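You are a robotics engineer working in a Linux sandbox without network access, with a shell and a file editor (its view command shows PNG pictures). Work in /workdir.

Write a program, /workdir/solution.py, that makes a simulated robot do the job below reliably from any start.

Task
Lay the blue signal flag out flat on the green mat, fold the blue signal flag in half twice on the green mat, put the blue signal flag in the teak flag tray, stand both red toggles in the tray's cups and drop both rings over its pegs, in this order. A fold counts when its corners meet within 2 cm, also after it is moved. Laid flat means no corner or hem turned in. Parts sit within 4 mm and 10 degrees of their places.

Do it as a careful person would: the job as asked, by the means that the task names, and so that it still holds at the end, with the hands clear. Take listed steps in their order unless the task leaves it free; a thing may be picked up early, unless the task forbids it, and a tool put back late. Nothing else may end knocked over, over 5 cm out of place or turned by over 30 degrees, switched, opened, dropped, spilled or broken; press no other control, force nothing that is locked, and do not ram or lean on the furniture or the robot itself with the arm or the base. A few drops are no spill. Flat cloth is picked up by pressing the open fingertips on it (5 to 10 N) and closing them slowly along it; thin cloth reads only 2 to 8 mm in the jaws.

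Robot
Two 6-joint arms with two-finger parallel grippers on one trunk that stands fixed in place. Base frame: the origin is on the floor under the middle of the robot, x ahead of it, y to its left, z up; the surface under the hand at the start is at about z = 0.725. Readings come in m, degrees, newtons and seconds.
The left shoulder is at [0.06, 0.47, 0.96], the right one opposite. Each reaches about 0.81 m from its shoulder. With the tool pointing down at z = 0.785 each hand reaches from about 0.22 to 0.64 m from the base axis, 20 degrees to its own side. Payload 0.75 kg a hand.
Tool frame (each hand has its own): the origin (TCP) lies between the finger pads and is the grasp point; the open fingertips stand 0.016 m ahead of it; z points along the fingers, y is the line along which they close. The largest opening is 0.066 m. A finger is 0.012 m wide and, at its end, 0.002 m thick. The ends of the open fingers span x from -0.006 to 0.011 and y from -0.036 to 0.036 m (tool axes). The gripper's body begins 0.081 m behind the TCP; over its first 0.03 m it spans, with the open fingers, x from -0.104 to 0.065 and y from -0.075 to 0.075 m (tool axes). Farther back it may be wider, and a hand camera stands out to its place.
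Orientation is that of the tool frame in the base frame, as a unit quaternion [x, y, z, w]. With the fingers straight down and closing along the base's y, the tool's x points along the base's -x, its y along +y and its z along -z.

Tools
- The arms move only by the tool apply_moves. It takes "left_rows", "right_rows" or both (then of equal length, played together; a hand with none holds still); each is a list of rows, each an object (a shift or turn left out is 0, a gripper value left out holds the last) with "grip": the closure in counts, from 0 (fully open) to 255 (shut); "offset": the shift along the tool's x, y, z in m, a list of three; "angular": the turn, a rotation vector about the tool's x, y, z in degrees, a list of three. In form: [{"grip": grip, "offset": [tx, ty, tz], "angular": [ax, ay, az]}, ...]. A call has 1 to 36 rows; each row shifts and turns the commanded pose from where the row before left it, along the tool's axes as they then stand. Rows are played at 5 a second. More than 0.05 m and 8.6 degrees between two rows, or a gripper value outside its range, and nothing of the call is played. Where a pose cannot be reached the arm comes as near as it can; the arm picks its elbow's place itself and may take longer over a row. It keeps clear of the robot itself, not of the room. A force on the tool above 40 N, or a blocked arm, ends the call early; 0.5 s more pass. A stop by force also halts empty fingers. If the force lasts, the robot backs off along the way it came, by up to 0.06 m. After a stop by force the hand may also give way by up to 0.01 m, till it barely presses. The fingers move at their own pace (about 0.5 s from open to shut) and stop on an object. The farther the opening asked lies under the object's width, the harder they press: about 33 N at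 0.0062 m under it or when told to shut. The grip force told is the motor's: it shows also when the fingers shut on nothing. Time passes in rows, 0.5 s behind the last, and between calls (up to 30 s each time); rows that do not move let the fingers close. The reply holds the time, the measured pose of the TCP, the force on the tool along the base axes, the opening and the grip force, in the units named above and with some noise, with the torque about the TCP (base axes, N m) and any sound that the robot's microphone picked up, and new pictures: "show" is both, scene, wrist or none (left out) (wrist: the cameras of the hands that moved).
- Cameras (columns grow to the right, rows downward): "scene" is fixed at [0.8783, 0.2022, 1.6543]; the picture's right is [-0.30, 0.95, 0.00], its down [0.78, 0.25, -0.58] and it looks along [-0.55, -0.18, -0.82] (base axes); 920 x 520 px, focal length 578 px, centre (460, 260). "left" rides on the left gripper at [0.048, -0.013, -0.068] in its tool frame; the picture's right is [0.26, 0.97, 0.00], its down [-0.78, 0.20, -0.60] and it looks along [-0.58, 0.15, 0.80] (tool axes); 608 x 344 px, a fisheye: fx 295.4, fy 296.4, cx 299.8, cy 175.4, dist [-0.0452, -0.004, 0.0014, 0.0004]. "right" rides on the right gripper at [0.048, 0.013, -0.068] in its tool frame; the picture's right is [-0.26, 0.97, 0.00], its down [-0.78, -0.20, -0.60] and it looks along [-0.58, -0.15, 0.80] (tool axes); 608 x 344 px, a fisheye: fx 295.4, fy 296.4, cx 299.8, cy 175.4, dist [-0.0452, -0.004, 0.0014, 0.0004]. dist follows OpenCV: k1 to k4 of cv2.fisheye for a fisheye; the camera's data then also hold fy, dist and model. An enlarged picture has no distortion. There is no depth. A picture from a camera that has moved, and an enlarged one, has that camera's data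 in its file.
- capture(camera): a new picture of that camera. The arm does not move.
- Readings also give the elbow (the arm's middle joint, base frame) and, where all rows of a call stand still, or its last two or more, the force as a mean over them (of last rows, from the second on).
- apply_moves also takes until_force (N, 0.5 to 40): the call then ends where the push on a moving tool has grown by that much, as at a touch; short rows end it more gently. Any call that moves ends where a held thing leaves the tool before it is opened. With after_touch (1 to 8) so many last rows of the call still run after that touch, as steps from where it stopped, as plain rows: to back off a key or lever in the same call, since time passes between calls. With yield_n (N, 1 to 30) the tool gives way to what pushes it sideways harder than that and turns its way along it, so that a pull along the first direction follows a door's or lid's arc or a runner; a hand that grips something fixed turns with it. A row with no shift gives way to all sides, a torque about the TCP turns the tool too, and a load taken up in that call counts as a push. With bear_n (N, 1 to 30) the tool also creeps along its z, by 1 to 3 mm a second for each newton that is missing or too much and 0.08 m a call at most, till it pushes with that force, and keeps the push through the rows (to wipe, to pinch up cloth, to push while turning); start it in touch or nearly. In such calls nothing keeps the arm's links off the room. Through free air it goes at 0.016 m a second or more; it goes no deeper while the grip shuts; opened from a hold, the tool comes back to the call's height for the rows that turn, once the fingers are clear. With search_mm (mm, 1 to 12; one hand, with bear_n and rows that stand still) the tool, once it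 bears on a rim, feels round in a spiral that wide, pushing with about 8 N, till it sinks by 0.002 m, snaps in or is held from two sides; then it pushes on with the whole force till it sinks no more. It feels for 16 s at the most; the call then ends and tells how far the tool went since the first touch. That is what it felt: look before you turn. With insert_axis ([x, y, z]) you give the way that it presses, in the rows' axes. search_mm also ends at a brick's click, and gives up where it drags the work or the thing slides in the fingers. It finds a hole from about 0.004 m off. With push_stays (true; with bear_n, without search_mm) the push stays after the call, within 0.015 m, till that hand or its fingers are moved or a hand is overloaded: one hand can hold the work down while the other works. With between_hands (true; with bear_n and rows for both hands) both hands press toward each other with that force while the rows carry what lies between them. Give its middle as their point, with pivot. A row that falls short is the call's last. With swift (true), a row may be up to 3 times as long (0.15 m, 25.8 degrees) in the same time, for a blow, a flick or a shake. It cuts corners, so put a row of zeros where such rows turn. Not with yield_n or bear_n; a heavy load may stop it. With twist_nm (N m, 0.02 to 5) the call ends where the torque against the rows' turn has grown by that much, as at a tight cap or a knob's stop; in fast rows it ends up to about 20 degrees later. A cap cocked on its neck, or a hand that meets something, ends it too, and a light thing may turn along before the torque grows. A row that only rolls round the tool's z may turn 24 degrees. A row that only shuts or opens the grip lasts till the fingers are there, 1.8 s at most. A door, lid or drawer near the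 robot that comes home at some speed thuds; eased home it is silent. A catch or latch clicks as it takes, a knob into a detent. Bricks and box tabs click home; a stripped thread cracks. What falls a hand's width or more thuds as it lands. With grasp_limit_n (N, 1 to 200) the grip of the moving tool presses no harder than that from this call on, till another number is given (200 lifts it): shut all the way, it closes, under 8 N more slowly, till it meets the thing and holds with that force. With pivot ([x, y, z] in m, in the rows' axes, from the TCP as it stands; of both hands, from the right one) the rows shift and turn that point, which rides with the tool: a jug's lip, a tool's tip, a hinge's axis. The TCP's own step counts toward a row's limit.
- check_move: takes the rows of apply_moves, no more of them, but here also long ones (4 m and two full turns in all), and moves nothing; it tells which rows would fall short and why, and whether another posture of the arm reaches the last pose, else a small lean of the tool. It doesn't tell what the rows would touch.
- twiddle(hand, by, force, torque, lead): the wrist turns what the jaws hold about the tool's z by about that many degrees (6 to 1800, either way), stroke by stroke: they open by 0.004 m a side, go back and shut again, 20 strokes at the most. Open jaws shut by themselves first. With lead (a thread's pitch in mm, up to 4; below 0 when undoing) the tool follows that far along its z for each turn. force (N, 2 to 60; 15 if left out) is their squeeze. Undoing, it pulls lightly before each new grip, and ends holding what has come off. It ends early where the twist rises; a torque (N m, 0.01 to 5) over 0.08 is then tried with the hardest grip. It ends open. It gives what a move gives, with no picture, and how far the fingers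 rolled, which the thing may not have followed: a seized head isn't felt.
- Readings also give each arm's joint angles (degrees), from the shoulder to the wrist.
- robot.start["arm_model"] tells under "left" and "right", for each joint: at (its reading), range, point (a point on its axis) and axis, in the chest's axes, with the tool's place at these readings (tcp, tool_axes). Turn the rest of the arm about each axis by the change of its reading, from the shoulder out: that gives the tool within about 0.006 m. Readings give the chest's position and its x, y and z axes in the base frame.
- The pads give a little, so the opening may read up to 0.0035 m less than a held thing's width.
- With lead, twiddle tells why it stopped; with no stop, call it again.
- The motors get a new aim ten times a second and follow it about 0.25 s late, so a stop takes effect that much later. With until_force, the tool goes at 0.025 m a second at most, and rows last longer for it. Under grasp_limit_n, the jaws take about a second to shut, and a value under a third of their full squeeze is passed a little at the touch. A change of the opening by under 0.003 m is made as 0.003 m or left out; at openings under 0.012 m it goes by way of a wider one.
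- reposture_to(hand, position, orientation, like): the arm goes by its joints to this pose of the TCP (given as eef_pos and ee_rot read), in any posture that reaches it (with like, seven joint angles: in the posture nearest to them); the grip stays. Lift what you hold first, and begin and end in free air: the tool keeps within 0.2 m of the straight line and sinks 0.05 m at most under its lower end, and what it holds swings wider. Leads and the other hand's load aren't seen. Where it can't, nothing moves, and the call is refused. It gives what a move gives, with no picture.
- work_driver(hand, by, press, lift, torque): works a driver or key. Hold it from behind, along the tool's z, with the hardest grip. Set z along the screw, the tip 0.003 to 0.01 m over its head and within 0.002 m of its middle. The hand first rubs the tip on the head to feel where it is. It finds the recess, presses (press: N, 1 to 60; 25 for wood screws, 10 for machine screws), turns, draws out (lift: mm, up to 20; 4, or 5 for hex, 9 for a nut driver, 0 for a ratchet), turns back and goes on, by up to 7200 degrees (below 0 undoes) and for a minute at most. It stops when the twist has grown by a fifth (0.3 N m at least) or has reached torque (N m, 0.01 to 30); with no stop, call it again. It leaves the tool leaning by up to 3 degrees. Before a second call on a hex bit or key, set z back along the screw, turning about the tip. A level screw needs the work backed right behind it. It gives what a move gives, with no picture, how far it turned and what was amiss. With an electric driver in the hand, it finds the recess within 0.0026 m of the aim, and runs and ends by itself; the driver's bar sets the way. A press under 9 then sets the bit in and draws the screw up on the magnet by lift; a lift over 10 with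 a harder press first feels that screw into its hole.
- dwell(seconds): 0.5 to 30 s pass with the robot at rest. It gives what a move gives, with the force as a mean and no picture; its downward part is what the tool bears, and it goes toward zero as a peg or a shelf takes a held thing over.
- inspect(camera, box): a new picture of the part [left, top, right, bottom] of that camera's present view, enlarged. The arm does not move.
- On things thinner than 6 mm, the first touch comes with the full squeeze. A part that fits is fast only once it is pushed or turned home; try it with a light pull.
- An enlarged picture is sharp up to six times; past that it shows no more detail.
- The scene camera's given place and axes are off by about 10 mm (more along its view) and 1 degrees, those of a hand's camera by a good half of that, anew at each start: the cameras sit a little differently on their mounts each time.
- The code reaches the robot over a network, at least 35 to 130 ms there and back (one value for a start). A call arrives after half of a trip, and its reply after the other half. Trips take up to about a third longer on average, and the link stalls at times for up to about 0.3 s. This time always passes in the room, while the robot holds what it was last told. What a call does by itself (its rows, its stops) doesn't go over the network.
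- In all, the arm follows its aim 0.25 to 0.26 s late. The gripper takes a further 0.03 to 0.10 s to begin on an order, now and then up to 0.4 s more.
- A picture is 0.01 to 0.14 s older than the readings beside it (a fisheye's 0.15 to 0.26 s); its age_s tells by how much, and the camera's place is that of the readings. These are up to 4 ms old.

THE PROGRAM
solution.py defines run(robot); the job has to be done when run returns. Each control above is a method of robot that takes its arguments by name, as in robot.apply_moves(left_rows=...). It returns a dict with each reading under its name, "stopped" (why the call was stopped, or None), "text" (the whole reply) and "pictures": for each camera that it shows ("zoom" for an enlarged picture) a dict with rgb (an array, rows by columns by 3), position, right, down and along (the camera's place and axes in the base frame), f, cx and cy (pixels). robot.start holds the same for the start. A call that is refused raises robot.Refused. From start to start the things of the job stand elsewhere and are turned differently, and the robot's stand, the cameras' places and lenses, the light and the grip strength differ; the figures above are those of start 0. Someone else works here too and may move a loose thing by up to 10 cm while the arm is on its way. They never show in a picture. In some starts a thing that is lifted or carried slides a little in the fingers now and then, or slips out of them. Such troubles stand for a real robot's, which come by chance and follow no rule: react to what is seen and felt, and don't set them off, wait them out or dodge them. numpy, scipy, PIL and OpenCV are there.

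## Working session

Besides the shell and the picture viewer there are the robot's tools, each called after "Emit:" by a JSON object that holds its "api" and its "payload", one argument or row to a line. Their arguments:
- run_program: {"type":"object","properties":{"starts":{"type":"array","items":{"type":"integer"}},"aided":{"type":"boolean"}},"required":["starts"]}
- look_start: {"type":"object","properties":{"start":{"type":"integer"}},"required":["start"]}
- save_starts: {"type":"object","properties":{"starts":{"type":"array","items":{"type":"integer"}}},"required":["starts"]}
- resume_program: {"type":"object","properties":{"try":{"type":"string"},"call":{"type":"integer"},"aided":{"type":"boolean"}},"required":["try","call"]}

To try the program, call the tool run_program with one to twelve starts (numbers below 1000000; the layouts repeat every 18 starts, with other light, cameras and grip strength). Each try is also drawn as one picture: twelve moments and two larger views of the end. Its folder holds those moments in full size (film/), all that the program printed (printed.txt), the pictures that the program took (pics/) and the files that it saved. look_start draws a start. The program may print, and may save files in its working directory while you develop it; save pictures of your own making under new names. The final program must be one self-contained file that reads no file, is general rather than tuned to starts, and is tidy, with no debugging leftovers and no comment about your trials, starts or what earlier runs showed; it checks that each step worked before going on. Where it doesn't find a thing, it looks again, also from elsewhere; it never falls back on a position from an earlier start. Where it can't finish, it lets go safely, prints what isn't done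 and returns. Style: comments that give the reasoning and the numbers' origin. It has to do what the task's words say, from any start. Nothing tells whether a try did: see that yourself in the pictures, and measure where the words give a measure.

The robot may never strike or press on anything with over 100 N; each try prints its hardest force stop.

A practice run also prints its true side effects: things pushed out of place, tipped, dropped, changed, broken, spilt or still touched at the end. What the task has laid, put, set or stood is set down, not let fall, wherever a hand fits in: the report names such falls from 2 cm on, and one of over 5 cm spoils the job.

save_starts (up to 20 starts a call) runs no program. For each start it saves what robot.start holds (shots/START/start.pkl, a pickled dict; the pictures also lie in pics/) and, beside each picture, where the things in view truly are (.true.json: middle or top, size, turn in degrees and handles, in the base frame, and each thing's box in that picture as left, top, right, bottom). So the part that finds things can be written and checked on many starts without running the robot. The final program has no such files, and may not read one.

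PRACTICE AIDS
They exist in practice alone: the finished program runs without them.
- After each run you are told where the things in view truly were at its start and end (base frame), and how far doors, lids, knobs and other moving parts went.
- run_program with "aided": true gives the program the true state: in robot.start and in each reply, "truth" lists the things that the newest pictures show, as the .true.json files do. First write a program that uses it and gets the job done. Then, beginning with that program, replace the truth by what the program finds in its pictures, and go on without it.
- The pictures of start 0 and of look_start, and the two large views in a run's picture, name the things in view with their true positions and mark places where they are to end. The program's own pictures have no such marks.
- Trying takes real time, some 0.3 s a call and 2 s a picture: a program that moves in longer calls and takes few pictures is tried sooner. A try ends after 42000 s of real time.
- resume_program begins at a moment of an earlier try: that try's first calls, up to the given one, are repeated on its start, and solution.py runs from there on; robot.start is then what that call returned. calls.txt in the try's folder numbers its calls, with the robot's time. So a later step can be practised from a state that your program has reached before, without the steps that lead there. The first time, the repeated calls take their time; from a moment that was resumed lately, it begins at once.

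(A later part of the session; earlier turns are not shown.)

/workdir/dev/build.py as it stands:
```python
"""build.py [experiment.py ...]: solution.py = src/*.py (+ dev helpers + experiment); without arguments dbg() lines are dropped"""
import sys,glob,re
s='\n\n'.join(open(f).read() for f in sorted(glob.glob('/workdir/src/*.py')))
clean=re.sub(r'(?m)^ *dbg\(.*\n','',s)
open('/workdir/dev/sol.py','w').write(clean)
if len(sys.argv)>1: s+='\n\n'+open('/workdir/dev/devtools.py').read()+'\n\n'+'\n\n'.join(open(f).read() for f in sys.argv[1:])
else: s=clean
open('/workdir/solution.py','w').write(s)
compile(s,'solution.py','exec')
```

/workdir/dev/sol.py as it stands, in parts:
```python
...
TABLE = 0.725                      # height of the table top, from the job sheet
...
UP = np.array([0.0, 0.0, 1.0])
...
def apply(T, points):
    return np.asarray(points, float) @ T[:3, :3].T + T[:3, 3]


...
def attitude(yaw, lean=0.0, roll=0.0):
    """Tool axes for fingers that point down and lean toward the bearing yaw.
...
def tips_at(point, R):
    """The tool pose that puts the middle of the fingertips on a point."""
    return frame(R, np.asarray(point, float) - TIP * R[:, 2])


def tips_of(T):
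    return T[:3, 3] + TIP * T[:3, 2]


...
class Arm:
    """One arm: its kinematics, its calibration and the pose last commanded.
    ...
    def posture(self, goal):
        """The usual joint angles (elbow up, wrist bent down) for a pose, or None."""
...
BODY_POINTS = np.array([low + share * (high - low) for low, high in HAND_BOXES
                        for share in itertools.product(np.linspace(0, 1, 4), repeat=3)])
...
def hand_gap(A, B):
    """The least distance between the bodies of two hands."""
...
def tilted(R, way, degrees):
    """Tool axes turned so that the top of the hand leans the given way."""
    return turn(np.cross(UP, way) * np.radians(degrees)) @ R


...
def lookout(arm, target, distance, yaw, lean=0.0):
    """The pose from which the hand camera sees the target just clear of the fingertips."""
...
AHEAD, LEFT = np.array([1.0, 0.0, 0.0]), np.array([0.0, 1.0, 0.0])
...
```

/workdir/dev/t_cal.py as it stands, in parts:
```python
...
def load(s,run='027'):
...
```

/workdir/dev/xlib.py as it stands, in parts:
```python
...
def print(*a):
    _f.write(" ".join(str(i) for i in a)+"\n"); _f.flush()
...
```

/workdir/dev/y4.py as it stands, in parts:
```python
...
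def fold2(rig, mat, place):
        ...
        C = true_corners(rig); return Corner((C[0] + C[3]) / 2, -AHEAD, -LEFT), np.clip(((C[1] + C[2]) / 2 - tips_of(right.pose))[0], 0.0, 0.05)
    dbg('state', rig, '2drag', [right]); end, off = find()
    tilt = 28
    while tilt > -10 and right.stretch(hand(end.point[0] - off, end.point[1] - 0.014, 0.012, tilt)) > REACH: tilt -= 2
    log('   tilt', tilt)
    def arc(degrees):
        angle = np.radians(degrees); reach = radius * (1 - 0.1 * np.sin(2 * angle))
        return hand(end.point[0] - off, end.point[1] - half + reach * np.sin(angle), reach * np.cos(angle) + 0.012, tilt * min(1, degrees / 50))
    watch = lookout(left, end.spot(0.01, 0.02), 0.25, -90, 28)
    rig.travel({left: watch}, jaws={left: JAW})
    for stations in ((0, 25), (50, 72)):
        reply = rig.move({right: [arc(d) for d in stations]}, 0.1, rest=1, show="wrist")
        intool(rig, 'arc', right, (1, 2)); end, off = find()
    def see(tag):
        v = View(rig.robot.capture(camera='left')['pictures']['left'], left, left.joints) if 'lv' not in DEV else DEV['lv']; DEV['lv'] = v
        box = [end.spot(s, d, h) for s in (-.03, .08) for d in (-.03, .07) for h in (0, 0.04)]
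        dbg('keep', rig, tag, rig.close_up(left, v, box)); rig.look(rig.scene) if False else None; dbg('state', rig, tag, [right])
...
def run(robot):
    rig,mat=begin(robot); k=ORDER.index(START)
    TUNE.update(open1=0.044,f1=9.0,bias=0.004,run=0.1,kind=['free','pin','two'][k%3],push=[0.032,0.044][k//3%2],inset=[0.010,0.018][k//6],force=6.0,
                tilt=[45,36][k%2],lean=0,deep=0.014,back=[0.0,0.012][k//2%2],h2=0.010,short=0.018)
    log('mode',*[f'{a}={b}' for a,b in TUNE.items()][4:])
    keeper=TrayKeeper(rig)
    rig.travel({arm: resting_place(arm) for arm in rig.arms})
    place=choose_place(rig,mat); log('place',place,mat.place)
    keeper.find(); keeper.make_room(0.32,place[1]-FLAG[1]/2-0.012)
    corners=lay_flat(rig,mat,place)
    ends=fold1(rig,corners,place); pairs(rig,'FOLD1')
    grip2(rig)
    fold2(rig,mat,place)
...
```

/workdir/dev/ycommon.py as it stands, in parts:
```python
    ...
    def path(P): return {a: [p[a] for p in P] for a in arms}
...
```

```bash
cd /workdir; cat src/45_flag_sight.py src/50_tray.py src/60_flag.py
```

```text
# ---------------------------------------------------------------- seeing the flag

FLAG = np.array([0.300, 0.378])    # depth and width of the spread flag, measured
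HOIST = 0.024                      # width of the white strip along its left hem
# The corners' order: near left, near right, far right, far left.
DIAGONALS = np.array([[-1, 1, 0], [-1, -1, 0], [1, -1, 0], [1, 1, 0]])


class Border:
    """Where the flag ends in a picture: points on the table, with outward normals.

    White is much like the grey table, so it counts as flag only on a given mat.
    """

    def __init__(self, view, middle, half, step, mat=None):
        plan = Plan(view, middle, half, TABLE + 0.001, step)
        rgb = smooth(plan.rgb)
        cloth, green = is_blue(rgb), is_green(rgb)
        if mat is not None and green.any():
            white = ~green & (rgb.min(2) > 0.95 * np.median(rgb[green, 1]))
            cloth = closed(cloth | white & mat.covers(plan.points, 0.003), 3)
        cloth = sum(blobs(opened(cloth, 1), 3e-4 / step ** 2), np.zeros(cloth.shape))
        p, n = edges(smooth(255 * cloth, 1.5), 20)
        inside, outside = (sample(rgb, p + n * d / step) for d in (0.005, -0.005))
        # Where the black robot lies outside, it only hides the flag.
        free = is_green(outside) | (outside[:, 0] > 0.6 * inside[:, 2])
        self.points = plan.world(p[free]) * [1, 1, 0] + TABLE * UP
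        self.normals = np.c_[-n[free], np.zeros(free.sum())]
        self.step = step

    def extreme(self, way):
        return self.points[np.argmax(self.points @ way)] if len(self.points) else None

    def hem(self, start, along, out, length, within):
        """The hem that runs about so from start, as (point, direction), or None."""
        s, d = (self.points - start) @ along, (self.points - start) @ out
        keep = (self.normals @ out > 0.85) & (s > 0.005) & (s < length) & (np.abs(d) < within)
        s, d = s[keep], d[keep]
        if len(s) < 5:
            return None
        # Of all slopes up to 11 degrees, take the line that has most points within 1.5 mm.
        offsets = np.sort(d - np.linspace(-0.2, 0.2, 21)[:, None] * s)
        votes = np.array([np.searchsorted(o, o + 0.003) - np.arange(len(o)) for o in offsets])
        i, j = np.unravel_index(np.argmax(votes), votes.shape)
        on = np.abs(d - (i - 10) * 0.02 * s - offsets[i, j] - 0.0015) < 0.002
        if on.sum() * self.step < max(0.012, 0.2 * length):
            return None
        s, d = s[on], d[on]
        # A short piece tells little about the slope, which then stays as expected.
        slope = np.mean((s - s.mean()) * d) / (s.var() + 0.008 ** 2)
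        return start + (d.mean() - slope * s.mean()) * out, unit(along + slope * out)


class Corner:
    """A corner of the flag, with the directions in which its side hem and cross hem leave it."""

    def __init__(self, point, along, inward):
        self.point, self.along, self.inward = at(point, TABLE), unit(along), unit(inward)

    def spot(self, along, inward, height=0.0):
        return self.point + along * self.along + inward * self.inward + height * UP

    def seen(self, view, within=0.025, lengths=(0.1, 0.1)):
        """This corner as the picture shows it, where the lines of its hems cross; or None.

        A curled tip misleads, so the lines are better than the tip itself.
        """
        strip = HOIST if self.inward[1] < 0 else 0.0
        border = Border(view, self.spot(0.04, 0.04 + strip), 0.1, 0.0007)
        start = self.spot(0, strip)
        side = border.hem(start, self.along, -self.inward, lengths[0], within)
        cross = border.hem(start, self.inward, -self.along, lengths[1], within)
        if side is None or cross is None:
            return None
        steps = np.linalg.solve(np.c_[side[1], -cross[1]][:2], (cross[0] - side[0])[:2])
        return Corner(side[0] + steps[0] * side[1] - strip * cross[1], side[1], cross[1])

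    def upper(self, view):
        """Where an upper layer's corner lies inside this one, as (along, inward), or None.

        The cut edge of a side hem shows as a hairline: pale on blue, and blue on white.
        """
        white = self.inward[1] < 0
        s, d = np.meshgrid(np.arange(-0.004, 0.06, 0.0002),
                           np.arange(-0.004, HOIST - 0.006 if white else 0.022, 0.0002))
        points = self.spot(s[..., None], d[..., None], 0.003)
        rgb = smooth(sample(view.rgb, view.pixels(points)), 0.8)
        r, g, b = channels(rgb)
        tint = (b - r) / b if white else r / b
        ground = cv2.morphologyEx(tint, cv2.MORPH_OPEN, disc(4))
        if white:
            cloth = (ground < 0.15) & ~is_green(rgb) & (g > 0.5 * np.percentile(g, 90))
        else:
            cloth = (ground < 0.5) & (b > 0.5 * np.percentile(b, 90))
        hair = (tint - ground > 0.045) & ~grown(~closed(cloth, 3), 4)
        lines = [part & hair for part in blobs(grown(hair, 3))]
        lines = [line for line in lines if np.hypot(np.ptp(s[line]), np.ptp(d[line])) > 0.007]
        if not lines:
            return None
        line = np.any(lines, axis=0)
        end = line & (s < s[line].min() + 0.001)
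        return np.array([s[end].min(), d[end].mean()])


def corners_from(points):
    """The four corners of a quadrilateral, given as points in the usual order."""
    return [Corner(points[i], points[3 - i] - points[i], points[i ^ 1] - points[i]) for i in range(4)]


def rough_flag(rig, mat):
    """The flag's corners from the scene camera, as its farthest points along the diagonals."""
    border = Border(rig.look(rig.scene), (0.48, 0.0), np.array([0.29, 0.48]), 0.002, mat)
    if len(border.points) < 100:
        return None
    return corners_from([border.extreme(way) for way in DIAGONALS])
# ---------------------------------------------------------------- moving the tray

def resting_place(arm):
    """Out of the other hand's way and out of the scene camera's view of the mat."""
    return tips_at([0.29, arm.side * 0.36, TABLE + 0.16], attitude(0, 0))


def lookout(arm, target, distance, yaw, lean=0.0):
    """The pose from which the hand camera sees the target just clear of the fingertips."""
    sight = unit([-0.30, arm.side * 0.12, 0.95])
    for tilt in range(0, 40, 3):
        R = tilted(attitude(yaw, lean), -heading(arm.outward(target)), tilt)
        T = frame(R, target - R @ (sight * distance + [0.048, -arm.side * 0.013, -0.068]))
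        if arm.stretch(T) < REACH - 0.02:
            break
    return T


class TrayKeeper:
    """Knows where the tray is, slides it aside for the work and brings it back afterwards."""

    def __init__(self, rig):
        self.rig, self.tray = rig, None
        self.moved = np.zeros(3)       # by the robot; what others do to it is theirs to answer for

    def find(self, closely=True):
        """Look for the tray afresh, and refine what the scene camera shows by the right hand's."""
        rig, arm = self.rig, self.rig.right
        scene = rig.look(rig.scene)
        tray = rough_tray(scene) or self.tray
        if tray is None or closely:
            places = [(0.4, -0.33), (0.4, -0.45)] if tray is None else [tray.world([-0.03, 0, 0])] * 2
            for place, yaw in zip(places, (0, 60)):
                view = rig.peer({arm: lookout(arm, at(place, TABLE), 0.3, yaw, -5)}, jaws={arm: JAW})[arm]
                dbg('keep', rig, 'tray', view)
                guess = tray or rough_tray(view)
                found = guess and (guess.seen([scene, view]) or guess.seen([view]))
                if found:
                    break
            else:
                raise Trouble("the tray is not to be found")
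            tray = found
        self.tray = tray
        dbg('tray', rig, tray)
        return tray

    def slide(self, change):
        """Take the tray by its right wall and change its place (x, y, turn) by so much."""
        rig, arm = self.rig, self.rig.right
        for _ in range(3):
            before = self.tray
            grasps = [tips_at(tray.world([0.02, -0.122, 0.016]), attitude(tray.yaw))
                      for tray in (before, Tray(before.place + change))]
            rig.travel({arm: shifted(grasps[0], UP * 0.03)}, jaws={arm: 0.03})
            rig.move({arm: grasps[0]}, 0.06)
            rig.hold([arm], 3, jaws={arm: 0})
            dbg('arm', rig, 'wall', arm)
            # The wall is 6 mm thick.
            if arm.width > 0.002:
                rig.move({arm: grasps[1]}, 0.07)
            dbg('arm', rig, 'slid', arm)
            rig.hold([arm], 2, jaws={arm: 0.024})
            self.tray = Tray(before.place + change)
            done = self.find().place - before.place
            self.moved, change = self.moved + done, change - done
            if np.linalg.norm(change[:2]) < 0.018 and abs(change[2]) < np.radians(12):
                return
        raise Trouble("the tray does not slide as it should")

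    def make_room(self, near, right):
        """Clear the flag's place, given by its near and right hems, and the way to the pegs."""
        corners = self.tray.world(Tray.BODY)
        rim = np.linspace(corners[:, None], corners[None], 12).reshape(-1, 3)
        # Beside the near corners the tilted right hand needs 75 mm, elsewhere 30 mm do.
        gaps = np.where(rim[:, 0] < near + 0.13, 0.075, 0.03)
        aside = min(0.0, np.min(right - gaps - rim[:, 1]))
        # Over a peg the hand camera has to stay 25 mm clear of the robot's platform.
        sockets = self.tray.world(np.vstack([Tray.CUPS, Tray.PEGS]))
        ahead = max(0.0, PLATFORM[0] + 0.088 - sockets[:, 0].min())
        if np.hypot(ahead, aside) > 0.008:
            self.slide(np.array([ahead, aside - 0.005 * (aside < 0), 0.0]))

    def put_back(self):
        if np.linalg.norm(self.moved[:2]) > 0.025 or abs(self.moved[2]) > np.radians(15):
            self.find()
            self.slide(-self.moved)
# ---------------------------------------------------------------- spreading the flag

AHEAD, LEFT = np.array([1.0, 0.0, 0.0]), np.array([0.0, 1.0, 0.0])
TUNE = dict()


def choose_place(rig, mat):
    """Where to spread the flag, as (near hem, middle line): on the mat and clear of the board."""
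    things = wooden_things(rig.look(rig.scene))
    board = [part[:, 1].min() for part in things if part[:, 1].min() > mat.place[1]]
    clutter = min(board, default=mat.place[1] + MAT[1] / 2) - 0.012
    room = (MAT - FLAG) / 2 - 0.008
    # Both hands reach best near the robot's middle line.
    middle = min(np.clip(0.0, mat.place[1] - room[1], mat.place[1] + room[1]), clutter - FLAG[1] / 2)
    near = mat.place[0] - FLAG[0] / 2
    return np.array([np.clip(0.27, near - room[0], near + room[0]), max(middle, mat.place[1] - room[1])])


def view_sides(rig, corners):
    """Each hand's picture of its side of the flag."""
    hems = {rig.left: (corners[0], corners[3]), rig.right: (corners[1], corners[2])}
    return rig.peer({arm: lookout(arm, (a.spot(0.02, 0.05) + b.spot(0, 0.05)) / 2, 0.28, -arm.side * 100)
                     for arm, (a, b) in hems.items()}, jaws={arm: JAW for arm in hems})


def shortfalls(corners):
    """How much shorter than the flag's own its left, near, right and far hems measure."""
    points = np.array([corner.point for corner in corners])
    return np.tile(FLAG, 2) - np.linalg.norm(points - np.roll(points, 1, 0), axis=1)


def survey(rig, mat, corners):
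    """Look at the flag from both sides: its outermost points, or its corners if it lies flat."""
    views = view_sides(rig, corners)
    dbg('keep', rig, 'sides', *views.values())
    middle = np.mean([c.point for c in corners], axis=0)
    borders = {arm: Border(view, middle + LEFT * arm.side * 0.13, np.array([0.24, 0.16]), 0.001, mat)
               for arm, view in views.items()}
    sides = [rig.left, rig.right, rig.right, rig.left]
    tips = [borders[arm].extreme(way) for arm, way in zip(sides, DIAGONALS)]
    if any(tip is None for tip in tips):
        return None, False
    outer = corners_from(tips)
    # Off the mat the white strip is not told from the table, hence the wide search.
    exact = [corner.seen(views[arm], 0.04, (0.14, 0.08)) for corner, arm in zip(outer, sides)]
    dbg('corners', rig, 'outer', outer)
    dbg('corners', rig, 'exact', exact)
    # A corner that is turned in would leave a gap; one that only curls up moves 12 mm at most.
    whole = all(corner is None or np.linalg.norm(tip - corner.point) < 0.016 or not mat.covers(corner.point, 0.006)
                for tip, corner in zip(tips, exact))
    best = corners_from([tip if corner is None else corner.point for tip, corner in zip(tips, exact)])
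    if whole and np.all(np.abs(shortfalls(best)) < [0.012, 0.02, 0.012, 0.02]):
        return best, True
    return outer, False


def spread(rig, corners, place, station):
    """Press on both side hems and draw them to where they belong.

    The station counts from the near corners, or back from the far ones if it is negative.
    """
    force, goals, ends = 6.0, {}, {}
    pair = corners[:2] if station > 0 else corners[:1:-1]
    # On the left the finger has to stay on the white strip, clear of the pleats.
    for arm, corner, inset in zip(rig.arms, pair, (0.012, 0.02)):
        corner.inward = -arm.side * np.sign(station) * np.cross(UP, corner.along)
        goals[arm] = tips_at(corner.spot(abs(station), inset), attitude(bearing(corner.inward), 15))
    rig.travel(lifted(goals, 0.05), 0.05)
    press(rig, goals, force, {arm: JAW for arm in goals}, 0.004, 0.008)
    for arm, corner in zip(rig.arms, pair):
        inset = (tips_of(arm.pose) - corner.point) @ corner.inward
        # The hands run on by about 6 mm. Taut cloth would rise in a ridge between them.
        y = place[1] + arm.side * (FLAG[1] / 2 - TUNE.get('slack', 0.0095) - inset)
        ends[arm] = tips_at([place[0] + 0.004 + station % FLAG[0], y, TABLE], attitude(-arm.side * 90, 15))
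    drag(rig, ends, force)
    let_up(rig, rig.arms)
    return corners_from([at(place + [FLAG[0] / 2, 0] + way[:2] * FLAG / 2, TABLE) for way in DIAGONALS])


def lay_flat(rig, mat, place):
    """Bring the flag to lie flat at the place, and return its corners."""
    corners = None
    for attempt in range(7):
        flat = False
        if corners:
            corners, flat = survey(rig, mat, corners)
        if not corners:
            rig.travel({arm: resting_place(arm) for arm in rig.arms})
            corners = rough_flag(rig, mat)
            if corners:
                corners, flat = survey(rig, mat, corners)
        dbg('state', rig, f'flat={flat}', [])
        if not corners:
            continue
        middle = np.mean([corner.point for corner in corners], axis=0)[:2]
        if flat and np.abs(middle - place - [FLAG[0] / 2, 0]).max() < 0.02:
            return corners
        left, near, right, far = shortfalls(corners)
        if min(near, far) > 0.04 or flat:
            station = 0.135
        elif max(left, right) > 0.012:
            # A ruck across the flag comes out when the hem that lies farther off its place is drawn there.
            station = -0.05 if middle[0] < place[0] + FLAG[0] / 2 else 0.05
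        else:
            station = 0.07 if near > far else -0.07
        dbg('log', 'station', station, mm(shortfalls(corners)))
        corners = spread(rig, corners, place, station)
    raise Trouble("the flag does not lie flat")


def view_layers(rig, corners):
    """Measure these corners of the doubled flag; returns them, and where the upper ones lie inside."""
    views = rig.peer({arm: tips_at(c.spot(0.015, 0.0, 0.062), attitude(bearing(c.inward), 12))
                      for arm, c in corners.items()}, 0.05, jaws={arm: JAW for arm in corners})
    seen, gaps = {}, {}
    for arm, corner in corners.items():
        seen[arm] = corner = corner.seen(views[arm], lengths=(0.08, 0.07))
        dbg('keep', rig, 'layers', views[arm])
        if corner is None:
            return None, None
        zoom = rig.close_up(arm, views[arm], [corner.spot(s, d) for s in (-0.01, 0.06) for d in (-0.01, 0.03)])
        dbg('keep', rig, 'layersz', zoom)
        gaps[arm] = corner.upper(zoom)
        dbg('upper', rig, arm, corner, gaps[arm])
    return seen, gaps


def even_hems(rig, corners):
    """Where the upper corner has fallen short, draw the two layers together between the fingertips."""
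    for attempt in range(3):
        corners, gaps = view_layers(rig, corners)
        if corners is None:
            raise Trouble("the corners of the first fold are not where they were laid")
        short = {arm: gap for arm, gap in gaps.items() if gap is not None and gap[0] > 0.009}
        if not short or attempt == 2:
            return corners, gaps
        goals, stages = {}, {}
        count = int(np.ceil(min(max(gap[0] for gap in short.values()), 0.03) / 0.009))
        for arm, gap in short.items():
            corner, opening = corners[arm], np.clip(gap[0] + 0.017, 0.03, 0.06)
            T = tips_at(corner.spot(0.002 + opening / 2, gap[1] + 0.010), attitude(bearing(corner.inward)))
            goals[arm] = dipped(T, -corner.along, 0.0005, opening)
            stages[arm] = [[opening - min(gap[0] - 0.002, 0.03) * i / count] for i in range(count + 1)]
        stroke(rig, goals, 8.0, stages, 0.0015, 0.018)
        let_up(rig, list(goals))
        dbg('state', rig, 'micro', list(goals))


def stow(rig, keeper, end):
    """Pinch the folded flag at its second fold and draw it over the rim into the tray."""
    arm = rig.right
    middle = end.spot(0.075, 0.09)
    view = rig.peer({arm: lookout(arm, end.spot(0.04, 0.13), 0.24, 0)}, jaws={arm: JAW})[arm]
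    dbg('keep', rig, 'bundle', view)
    border = Border(view, middle, 0.2, 0.001)
    # The fold is a roll whose outermost line lies about 20 mm above the mat.
    points = view.eye + (border.points - view.eye) * (1 - 0.02 / (view.eye[2] - TABLE))
    points = points[(np.abs(points[:, 0] - middle[0]) < 0.04) & (border.normals[:, 1] < -0.8)]
    points = points[points[:, 1] < middle[1]]
    if len(points) < 10:
        raise Trouble("the folded flag is not where it was laid")
    edge = at((middle[0], np.percentile(points[:, 1], 20)), TABLE)
    dbg('log', 'edge', edge, end.point)
    opening = 0.044
    T = dipped(tips_at(edge + LEFT * (0.032 - opening / 2), attitude(0, 10)), -LEFT, 0.0007, opening)
    rig.travel({arm: shifted(T, UP * 0.07)}, 0.07, jaws={arm: opening})
    stroke(rig, {arm: T}, 5.0, {arm: [[opening], [0.032, 0.02, 0, 0, 0]]}, 0.003, 0.04)
    dbg('state', rig, '3shut', [arm])
    dbg('wrist', rig, '3shut', arm)
    if arm.width < 0.002:
        raise Trouble("the folded flag does not come up")
    tray, height = keeper.tray, TUNE['carry']

    def hand(left, height, tilt):
        point = tray.world(Tray.INSIDE * [1, 0, 0] + [0, left, height])
        return tips_at(point, tilted(attitude(tray.yaw, 10), -tray.pose[:3, 1], tilt))

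    first = tips_at(tips_of(T) + UP * 0.04, tilted(T[:3, :3], -LEFT, 10))
    path = [first, hand(0.16, height, 25), hand(0.06, height, 20), hand(-0.073, 0.04, 5), hand(-0.073, 0.018, 5)]
    rig.move({arm: path}, 0.08)
    dbg('state', rig, '3in', [arm])
    rig.hold([arm], 2, jaws={arm: 0.03})
    view = rig.peer({arm: lookout(arm, tray.world([-0.03, 0, 0]), 0.28, tray.yaw, -5)}, jaws={arm: JAW})[arm]
    dbg('keep', rig, 'stowed', view)
    dbg('state', rig, 'TRAY', [arm])
```

```bash
cd /workdir; cat dev/devtools.py; cat src/46_tray_sight.py; cat /tmp/k.py
```

```text
import pickle, os, time, traceback
np.set_printoptions(suppress=True,linewidth=200,precision=4)
_f=open("log.txt","w")
def log(*a):
    _f.write(" ".join(str(i) for i in a)+"\n"); _f.flush()
def thing(r,name): return [t for t in r.get('truth',[]) if t['name']==name]
def logflag(rig,tag=''):
    f=thing(rig.reply,'blue signal flag')
    if f: f=f[0]; log('   flag',tag,f['own_corners'],'open',f['lies_open'],'top',f['top_z'])
    return f
def logarm(rig,tag,goals=None):
    for a in goals or rig.arms:
        log(f"{tag:9s}{a.name[0]} t{rig.reply['t']:.1f} tip",tips_of(a.pose).round(4),'err',((tips_of(a.pose)-tips_of(goals[a]))*1000).round(1) if goals else '','F',a.force,'w',a.width,rig.reply[a.name+'_grasp_force'],rig.reply['stopped'] or '')
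def save_cal(rig,mat,name='cal.pkl'):
    pickle.dump(dict(bal=[c.balance for c in [rig.scene]+rig.arms],fingers=[a.fingers for a in rig.arms],mat=mat.place,scene=rig.scene.mount,arms={a.name:(a.offsets,a.mount,a.command,a.grip) for a in rig.arms}),open(name,'wb'))
def load_cal(rig,name,cmd=False):
    d=pickle.load(open(name,'rb')); rig.scene.mount=d['scene']
    for c,b in zip([rig.scene]+rig.arms,d['bal']): c.balance=b
    for a,f in zip(rig.arms,d['fingers']): a.fingers=f
    for a in rig.arms:
        a.offsets,a.mount=d['arms'][a.name][:2]
        if cmd: a.command,a.grip=d['arms'][a.name][2:]
    return Mat(*d['mat'])

_n=[0]
def snap(rig,tag,c=(0.42,0.02),half=0.26,z=TABLE):
    P=rig.scene_view.pixels(np.array([[c[0]+a*half*0.8,c[1]+b*half,z] for a in(-1,1) for b in(-1,1)]))
    v=rig.look(rig.scene,np.r_[np.maximum(P.min(0),0),np.minimum(P.max(0),[919,519])])
    keep(v,tag); return v
def keep(v,tag):
    _n[0]+=1; cv2.imwrite(f's{_n[0]:02d}_{tag}.jpg',np.clip(v.rgb[...,::-1],0,255).astype(np.uint8))
START=int(os.getcwd().split('start')[-1].split('_')[0])
VIEWS=[]; DEV=dict(off=np.zeros(2))
def pack(v): return dict(rgb=np.clip(v.rgb,0,255).astype(np.uint8),focal=v.focal,centre=v.centre,dist=v.dist,pose=v.pose,who=v.owner.name,tool=getattr(v.owner,'pose',None),width=getattr(v.owner,'width',None))
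def mm(x): return (np.asarray(x)*1000).round().astype(int).tolist()
def truth(rig,name='blue signal flag'):
    if rig.reply.get('truth'): DEV['truth']=rig.reply['truth']
    return [t for t in DEV.get('truth',[]) if t['name']==name]
def true_corners(rig):
    f=truth(rig); return np.array(f[0]['own_corners'])+np.r_[DEV['off'],0] if f else None
def dbg(kind,*a):
    if kind=='log': return log('  ',*a)
    if kind=='reach':
        e=np.linalg.norm(tips_of(a[0].chain(a[2])[0])-tips_of(a[1]))
        if e>0.002: log('   UNREACHED',a[0].name,mm(e),mm(tips_of(a[1])),np.degrees(a[2]).round())
        return
    rig=a[0]; t=f"t{rig.reply['t']:.0f}"
    if kind=='state':
        C=true_corners(rig); s=''
        if C is not None:
            f=truth(rig)[0]; D=np.linalg.norm(C[:,None]-C,axis=2)*1000
            s=f"C {mm(C-UP*TABLE)} d03 {D[0,3]:.0f} d12 {D[1,2]:.0f} MAX {D.max():.0f} open {f['lies_open']} top {f['top_z']}".replace(', ',',')
        log(f"S {a[1]:8s}",t,*[f"{x.name[0]}{mm(tips_of(x.pose)-UP*TABLE)}w{x.width*1000:.1f}".replace(', ',',') for x in a[2]],s,(rig.reply['stopped'] or '')[:50])
    elif kind=='stroke': log('     stroke',*[f"{x.name[0]} {np.degrees(np.arcsin(x.pose[2,1])-a[2][x]):.2f} z{(tips_of(x.pose)[2]-TABLE)*1000:.1f} F{x.force[2]:.0f} w{x.width*1000:.1f} |" for x in a[1]],(rig.reply['stopped'] or '')[:50])
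    elif kind=='keep':
        truth(rig)
        for v in a[2:]: keep(v,a[1]+v.owner.name[0]); VIEWS.append((a[1],pack(v),DEV.get('truth'),DEV['off']))
    elif kind=='zoom': dbg('keep',rig,a[1],rig.look(a[2],(120,0,480,220)))
    elif kind=='wrist': dbg('keep',rig,a[1],rig.look(a[2]))
    elif kind=='corners':
        C=true_corners(rig)
        log('   V',a[1],*[None if c is None else mm((c.point-(0 if C is None else C[i]))[:2]) for i,c in enumerate(a[2])])
    elif kind=='upper':
        C=true_corners(rig); arm,c,g=a[1:]; i=0 if c.inward[1]<0 else 1
        log('   V upper',arm.name[0],None if g is None else mm(g),'' if C is None else f"true {mm([(C[3-i]-c.point)@c.along,(C[3-i]-c.point)@c.inward])} corner err {mm((c.point-C[i])[:2])}")
    elif kind=='tray':
        T=truth(rig,'teak flag tray'); log('   V tray',t,mm(a[1].place[:2]),round(a[1].yaw,1),'' if not T else f"err {mm(a[1].place[:2]-T[0]['centre'][:2]-DEV['off'])} {a[1].yaw-T[0]['yaw']-90:.1f}")
    elif kind=='arm': x=a[2]; log(f"   A {a[1]:8s}",t,x.name[0],((tips_of(x.pose)-UP*TABLE)*1000).round(1),f"w{x.width*1000:.1f}",'F',x.force,(rig.reply['stopped'] or '')[:60],*a[3:])
    elif kind in globals(): globals()[kind](*a)
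def begin(robot):
    """fresh start or resumed try"""
    path=f'/workdir/dev/cal/{START}.pkl'
    if robot.start['t']>1:
        s0=pickle.load(open('/workdir/shots/0/start.pkl','rb'))
        for k in ('arm_model','chest axes','chest position'): robot.start.setdefault(k,s0[k])
    rig=Rig(robot)
    if os.path.exists(path) and (robot.start['t']>1 or DEV.get('cached',True)):
        mat=load_cal(rig,path)
        for x in rig.arms: x.grip=255*(1-x.width/JAW)
    else:
        mat=calibrate(rig); save_cal(rig,mat)
    import json
    T=json.load(open(f'/workdir/shots/{START%18}/pics/000_scene.true.json'))['things']
    DEV['off']=mat.place[:2]-[t for t in T if t['name']=='green mat'][0]['top'][:2]
    return rig,mat
def guarded(f):
    def run(robot):
        try: f(robot)
        except Trouble as e: log('TROUBLE',e); print('TROUBLE',e)
        except Exception: log(traceback.format_exc()); print('CRASH')
        finally: pickle.dump(VIEWS,open('views.pkl','wb'))
    return run
# ---------------------------------------------------------------- seeing rigid things

class Outline:
    """The rim of a mask in a picture, as points where its rays meet the table."""

    def __init__(self, view, mask, is_ground, depth=0.0):
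        """Only those rims count behind which the mask goes on for the given depth."""
        p, n = edges(smooth(255 * mask, 1.2), 25)
        size = np.array(mask.shape[::-1])
        keep = np.all((p > 5) & (p < size - 6), axis=1) & is_ground(sample(smooth(view.rgb), p - 4 * n))
        points = view.on_level(p, TABLE)
        if depth:
            along = unit(view.on_level(p + n[:, ::-1] * [-1, 1], TABLE) - points)
            keep &= sample(mask * 1.0, view.pixels(points + depth * np.cross(UP, along))) > 0.5
        self.points = points[keep][::2, :2]
        self.eye = view.eye

    def misses(self, body):
        """How far each point lies outside the shadow that a convex body casts from the camera."""
        shadow = self.eye + (body - self.eye) * ((TABLE - self.eye[2]) / (body[:, 2:] - self.eye[2]))
        hull = shadow[cv2.convexHull(shadow[:, :2].astype(np.float32), returnPoints=False)[:, 0], :2]
        normals = unit((np.roll(hull, -1, 0) - hull)[:, ::-1] * [1, -1])
        return (self.points @ normals.T - np.sum(hull * normals, 1)).max(1)


def fit_body(outlines, body, guess, scales):
    """The numbers for which body(numbers) fits the outlines, and the share of points that agree."""
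    def misses(x):
        return np.concatenate([o.misses(body(x)) for o in outlines])
    x = np.array(guess, float)
    if len(misses(x)) < 15:
        return x, 0.0
    for scale in scales:
        x = least_squares(misses, x, loss="cauchy", f_scale=scale, x_scale="jac", max_nfev=25).x
    return x, np.mean(np.abs(misses(x)) < 2 * scales[-1])


def box_corners(low, high):
    return np.array(list(itertools.product(*zip(low, high))), float)


class Tray:
    """The tray's place: middle x, y and turn. Its axes are ahead (away from its ledge) and left.

    All its measures were taken from close pictures.
    """
    BODY = np.vstack([box_corners([-0.0925, -0.125, 0], [0.1425, 0.125, 0.032]),
                      box_corners([-0.1425, -0.123, 0], [-0.0925, 0.123, 0.006])])
    FLOOR = 0.006                  # the top of its floor and of its ledge
    INSIDE = np.array([0.025, 0.0, FLOOR])
    HALF_INSIDE = np.array([0.1115, 0.119])
    CUPS = np.array([[-0.1155, 0.033, 0.022], [-0.1155, 0.093, 0.022]])
    PEGS = np.array([[-0.1155, -0.093, 0.030], [-0.1155, -0.033, 0.030]])

    def __init__(self, place):
        self.place = np.array(place, float)
        self.pose = frame(turn(UP * self.place[2]), at(self.place, TABLE))
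        self.yaw = np.degrees(self.place[2])

    def world(self, points):
        return apply(self.pose, points)

    def seen(self, views):
        """The tray as these pictures show it near this place, or None."""
        def is_ground(rgb):
            return ~is_wood(rgb) & (is_green(rgb) | (rgb.min(-1) > 70))
        outlines = []
        for view in views:
            wood = opened(closed(is_wood(smooth(view.rgb)), 2), 2)
            # The table has a wooden rim too, but that is narrower than 35 mm.
            outline = Outline(view, wood, is_ground, 0.035)
            outline.points = outline.points[np.abs(outline.misses(self.world(self.BODY))) < 0.11]
            outlines.append(outline)
        place, share = fit_body(outlines, lambda x: Tray(x).world(self.BODY), self.place,
                                (0.03, 0.008, 0.002))
        return Tray(place) if share > 0.45 else None


def wooden_things(view):
    """The plan points of each wooden thing on the table, the largest first."""
    plan = Plan(view, (0.47, 0.0), np.array([0.28, 0.6]), TABLE + 0.01, 0.003)
    wood = opened(closed(is_wood(smooth(plan.rgb)), 2), 6)
    return [plan.points[part] for part in blobs(wood, 600)]


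def rough_tray(view):
    things = wooden_things(view)
    # The tray covers 0.07 m2, four times as much as the board.
    if not things or len(things[0]) * 0.003 ** 2 < 0.027:
        return None
    middle, _, angle = cv2.minAreaRect(things[0][:, :2].astype(np.float32))
    return Tray([*middle, np.radians(wrapped(angle, 90))]).seen([view])
import sys,pickle; sys.path.insert(0,'/workdir/dev')
from sol import *
np.set_printoptions(suppress=True,precision=0,linewidth=200)
st=pickle.load(open('/workdir/shots/0/start.pkl','rb')); R=Arm('right',st); L=Arm('left',st)
def lower_tip_at(point, R, opening):
    upward = R[:, 1] * np.sign(R[2, 1])
    return tips_at(point + upward * (opening / 2 + 0.002) - 0.0025 * R[:, 0], R)
for y in (-0.25,-0.19,-0.12):
  for t in (36,45):
    for lean in (0,-15):
        T=lower_tip_at(np.array([0.32,y,TABLE+0.002]),tilted(attitude(0,lean),LEFT,-t),0.05); q=R.posture(T)
        T0=lower_tip_at(np.array([0.32,y,TABLE+0.01]),tilted(attitude(0,lean),LEFT,-t),0.0)
        p=np.vstack([apply(T,BODY_POINTS),apply(T0,BODY_POINTS)]); low=p[p[:,2]<TABLE+0.036]
        print(y,t,lean,None if q is None else np.degrees(q),'minz',(p[:,2].min()-TABLE)*1000//1,'reach',(y-low[:,1].min())*1000//1 if len(low) else None)
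from sol import lookout
for y in (-0.02,0.05):
    W=lookout(L,np.array([0.37,y-0.02,TABLE]),0.25,-90,28)
    print(tips_of(W)*1000,np.degrees(L.posture(W)),[round(hand_gap(W,tips_at([0.35,y-0.018,TABLE+h],tilted(attitude(0,0),LEFT,t)))*1000) for h,t in ((0.01,24),(0.06,24),(0.01,10),(0.06,6))])
```

```bash
cd /workdir; cat > /tmp/k2.py <<'E'
import sys,pickle; sys.path.insert(0,'/workdir/dev')
from sol import *
np.set_printoptions(suppress=True,precision=0,linewidth=200)
st=pickle.load(open('/workdir/shots/0/start.pkl','rb')); R=Arm('right',st); L=Arm('left',st)
for y in (-0.02+0.177,0.05+0.177,0.1):
  for dist,yaw,lean in ((0.3,-90,50),(0.33,-90,45),(0.28,-90,58),(0.28,-60,45),(0.26,-50,40),(0.3,-130,45)):
    W=lookout(L,np.array([0.37,y-0.02,TABLE]),dist,yaw,lean); q=L.posture(W)
    print(y,dist,yaw,lean,(tips_of(W)-UP*TABLE)*1000,None if q is None else np.degrees(q),'low',round((apply(W,BODY_POINTS)[:,2].min()-TABLE)*1000),[round(hand_gap(W,tips_at([0.35,y-0.018,TABLE+h],tilted(attitude(0,0),LEFT,t)))*1000) for h,t in ((0.01,24),(0.06,24),(0.01,10),(0.06,6))])
E
python3 /tmp/k2.py; python3 /tmp/k.py | head -12
```

```text
0.157 0.3 -90 50 [347. 317.  97.] [  -2.   18.  135.   67.   56. -146.] low 101 [75, 70, 122, 134]
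0.157 0.33 -90 45 [344. 334. 126.] [  -3.    9.  135.   57.   57. -136.] low 139 [95, 73, 132, 143]
0.157 0.28 -90 58 [350. 309.  66.] [  -4.   30.  133.   75.   61. -160.] low 56 [82, 96, 138, 128]
0.157 0.28 -60 45 [276. 260. 103.] [  29.   -1.  160.  131.   29. -158.] low 116 [44, 26, 68, 84]
0.157 0.26 -50 40 [275. 223. 105.] None low 127 [29, 17, 32, 42]
0.157 0.3 -130 45 [462. 283. 112.] [   8.   42.   78.   37.   88. -133.] low 125 [87, 72, 113, 105]
0.22699999999999998 0.3 -90 50 [347. 387.  97.] [ -16.   19.  132.   56.   62. -149.] low 101 [75, 70, 122, 134]
0.22699999999999998 0.33 -90 45 [344. 404. 126.] [ -17.   11.  132.   49.   64. -140.] low 139 [95, 73, 132, 143]
0.22699999999999998 0.28 -90 58 [350. 379.  66.] [ -18.   31.  130.   63.   66. -160.] low 56 [82, 96, 138, 128]
0.22699999999999998 0.28 -60 45 [276. 330. 103.] [   3.   -4.  164.  102.   37. -153.] low 116 [44, 26, 68, 84]
0.22699999999999998 0.26 -50 40 [275. 293. 105.] [  30.   -9.  163.  133.   18. -150.] low 127 [29, 17, 32, 42]
0.22699999999999998 0.3 -130 45 [462. 353. 112.] [   0.   42.   80.   33.   91. -139.] low 125 [87, 72, 113, 105]
0.1 0.3 -90 50 [347. 260.  97.] [   9.   18.  134.   76.   51. -144.] low 101 [75, 70, 122, 134]
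0.1 0.33 -90 45 [344. 277. 126.] [   8.   10.  134.   64.   51. -131.] low 139 [95, 73, 132, 143]
0.1 0.28 -90 58 [350. 252.  66.] [   7.   30.  133.   86.   58. -159.] low 56 [82, 96, 138, 128]
0.1 0.28 -60 45 [276. 203. 103.] [  44.    3.  154.  151.   23. -164.] low 116 [44, 26, 68, 84]
0.1 0.26 -50 40 [275. 166. 105.] [  58.    5.  145. -152.   11.  158.] low 127 [29, 17, 32, 42]
0.1 0.3 -130 45 [462. 226. 112.] [  14.   44.   74.   40.   86. -127.] low 125 [87, 72, 113, 105]
-0.25 36 0 [ 24.  27. 134.  85.  33. -56.] minz 39.0 reach None
-0.25 36 -15 [ 21.  32. 122.  59.  47. -34.] minz 30.0 reach 109.0
-0.25 45 0 [ 18.  30. 135.  93.  42. -70.] minz 21.0 reach 128.0
-0.25 45 -15 [ 16.  35. 123.  67.  52. -48.] minz 13.0 reach 130.0
-0.19 36 0 [ 34.  29. 128.  88.  29. -48.] minz 39.0 reach None
-0.19 36 -15 [ 29.  35. 116.  62.  45. -27.] minz 30.0 reach 109.0
-0.19 45 0 [ 29.  32. 130. 100.  39. -65.] minz 21.0 reach 128.0
-0.19 45 -15 [ 26.  37. 118.  72.  50. -42.] minz 13.0 reach 130.0
-0.12 36 0 [ 43.  33. 118.  84.  26. -34.] minz 39.0 reach None
-0.12 36 -15 [ 38.  39. 107.  62.  44. -17.] minz 30.0 reach 109.0
-0.12 45 0 [ 40.  35. 122. 103.  34. -56.] minz 21.0 reach 128.0
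-0.12 45 -15 [ 35.  40. 110.  75.  47. -34.] minz 13.0 reach 130.0
```

```bash
cd /workdir; sed -i 's/watch = lookout(left, end.spot(0.01, 0.02), 0.25, -90, 28)/watch = lookout(left, end.spot(0.01, 0.02), 0.31, -90, 48)/; s/tilt=\[45,36\]\[k%2\]/tilt=[37,30][k%2]/' dev/y4.py; python3 dev/build.py dev/ycommon.py dev/y4.py; python3 dev/lint.py
```

```text
(no output)
```

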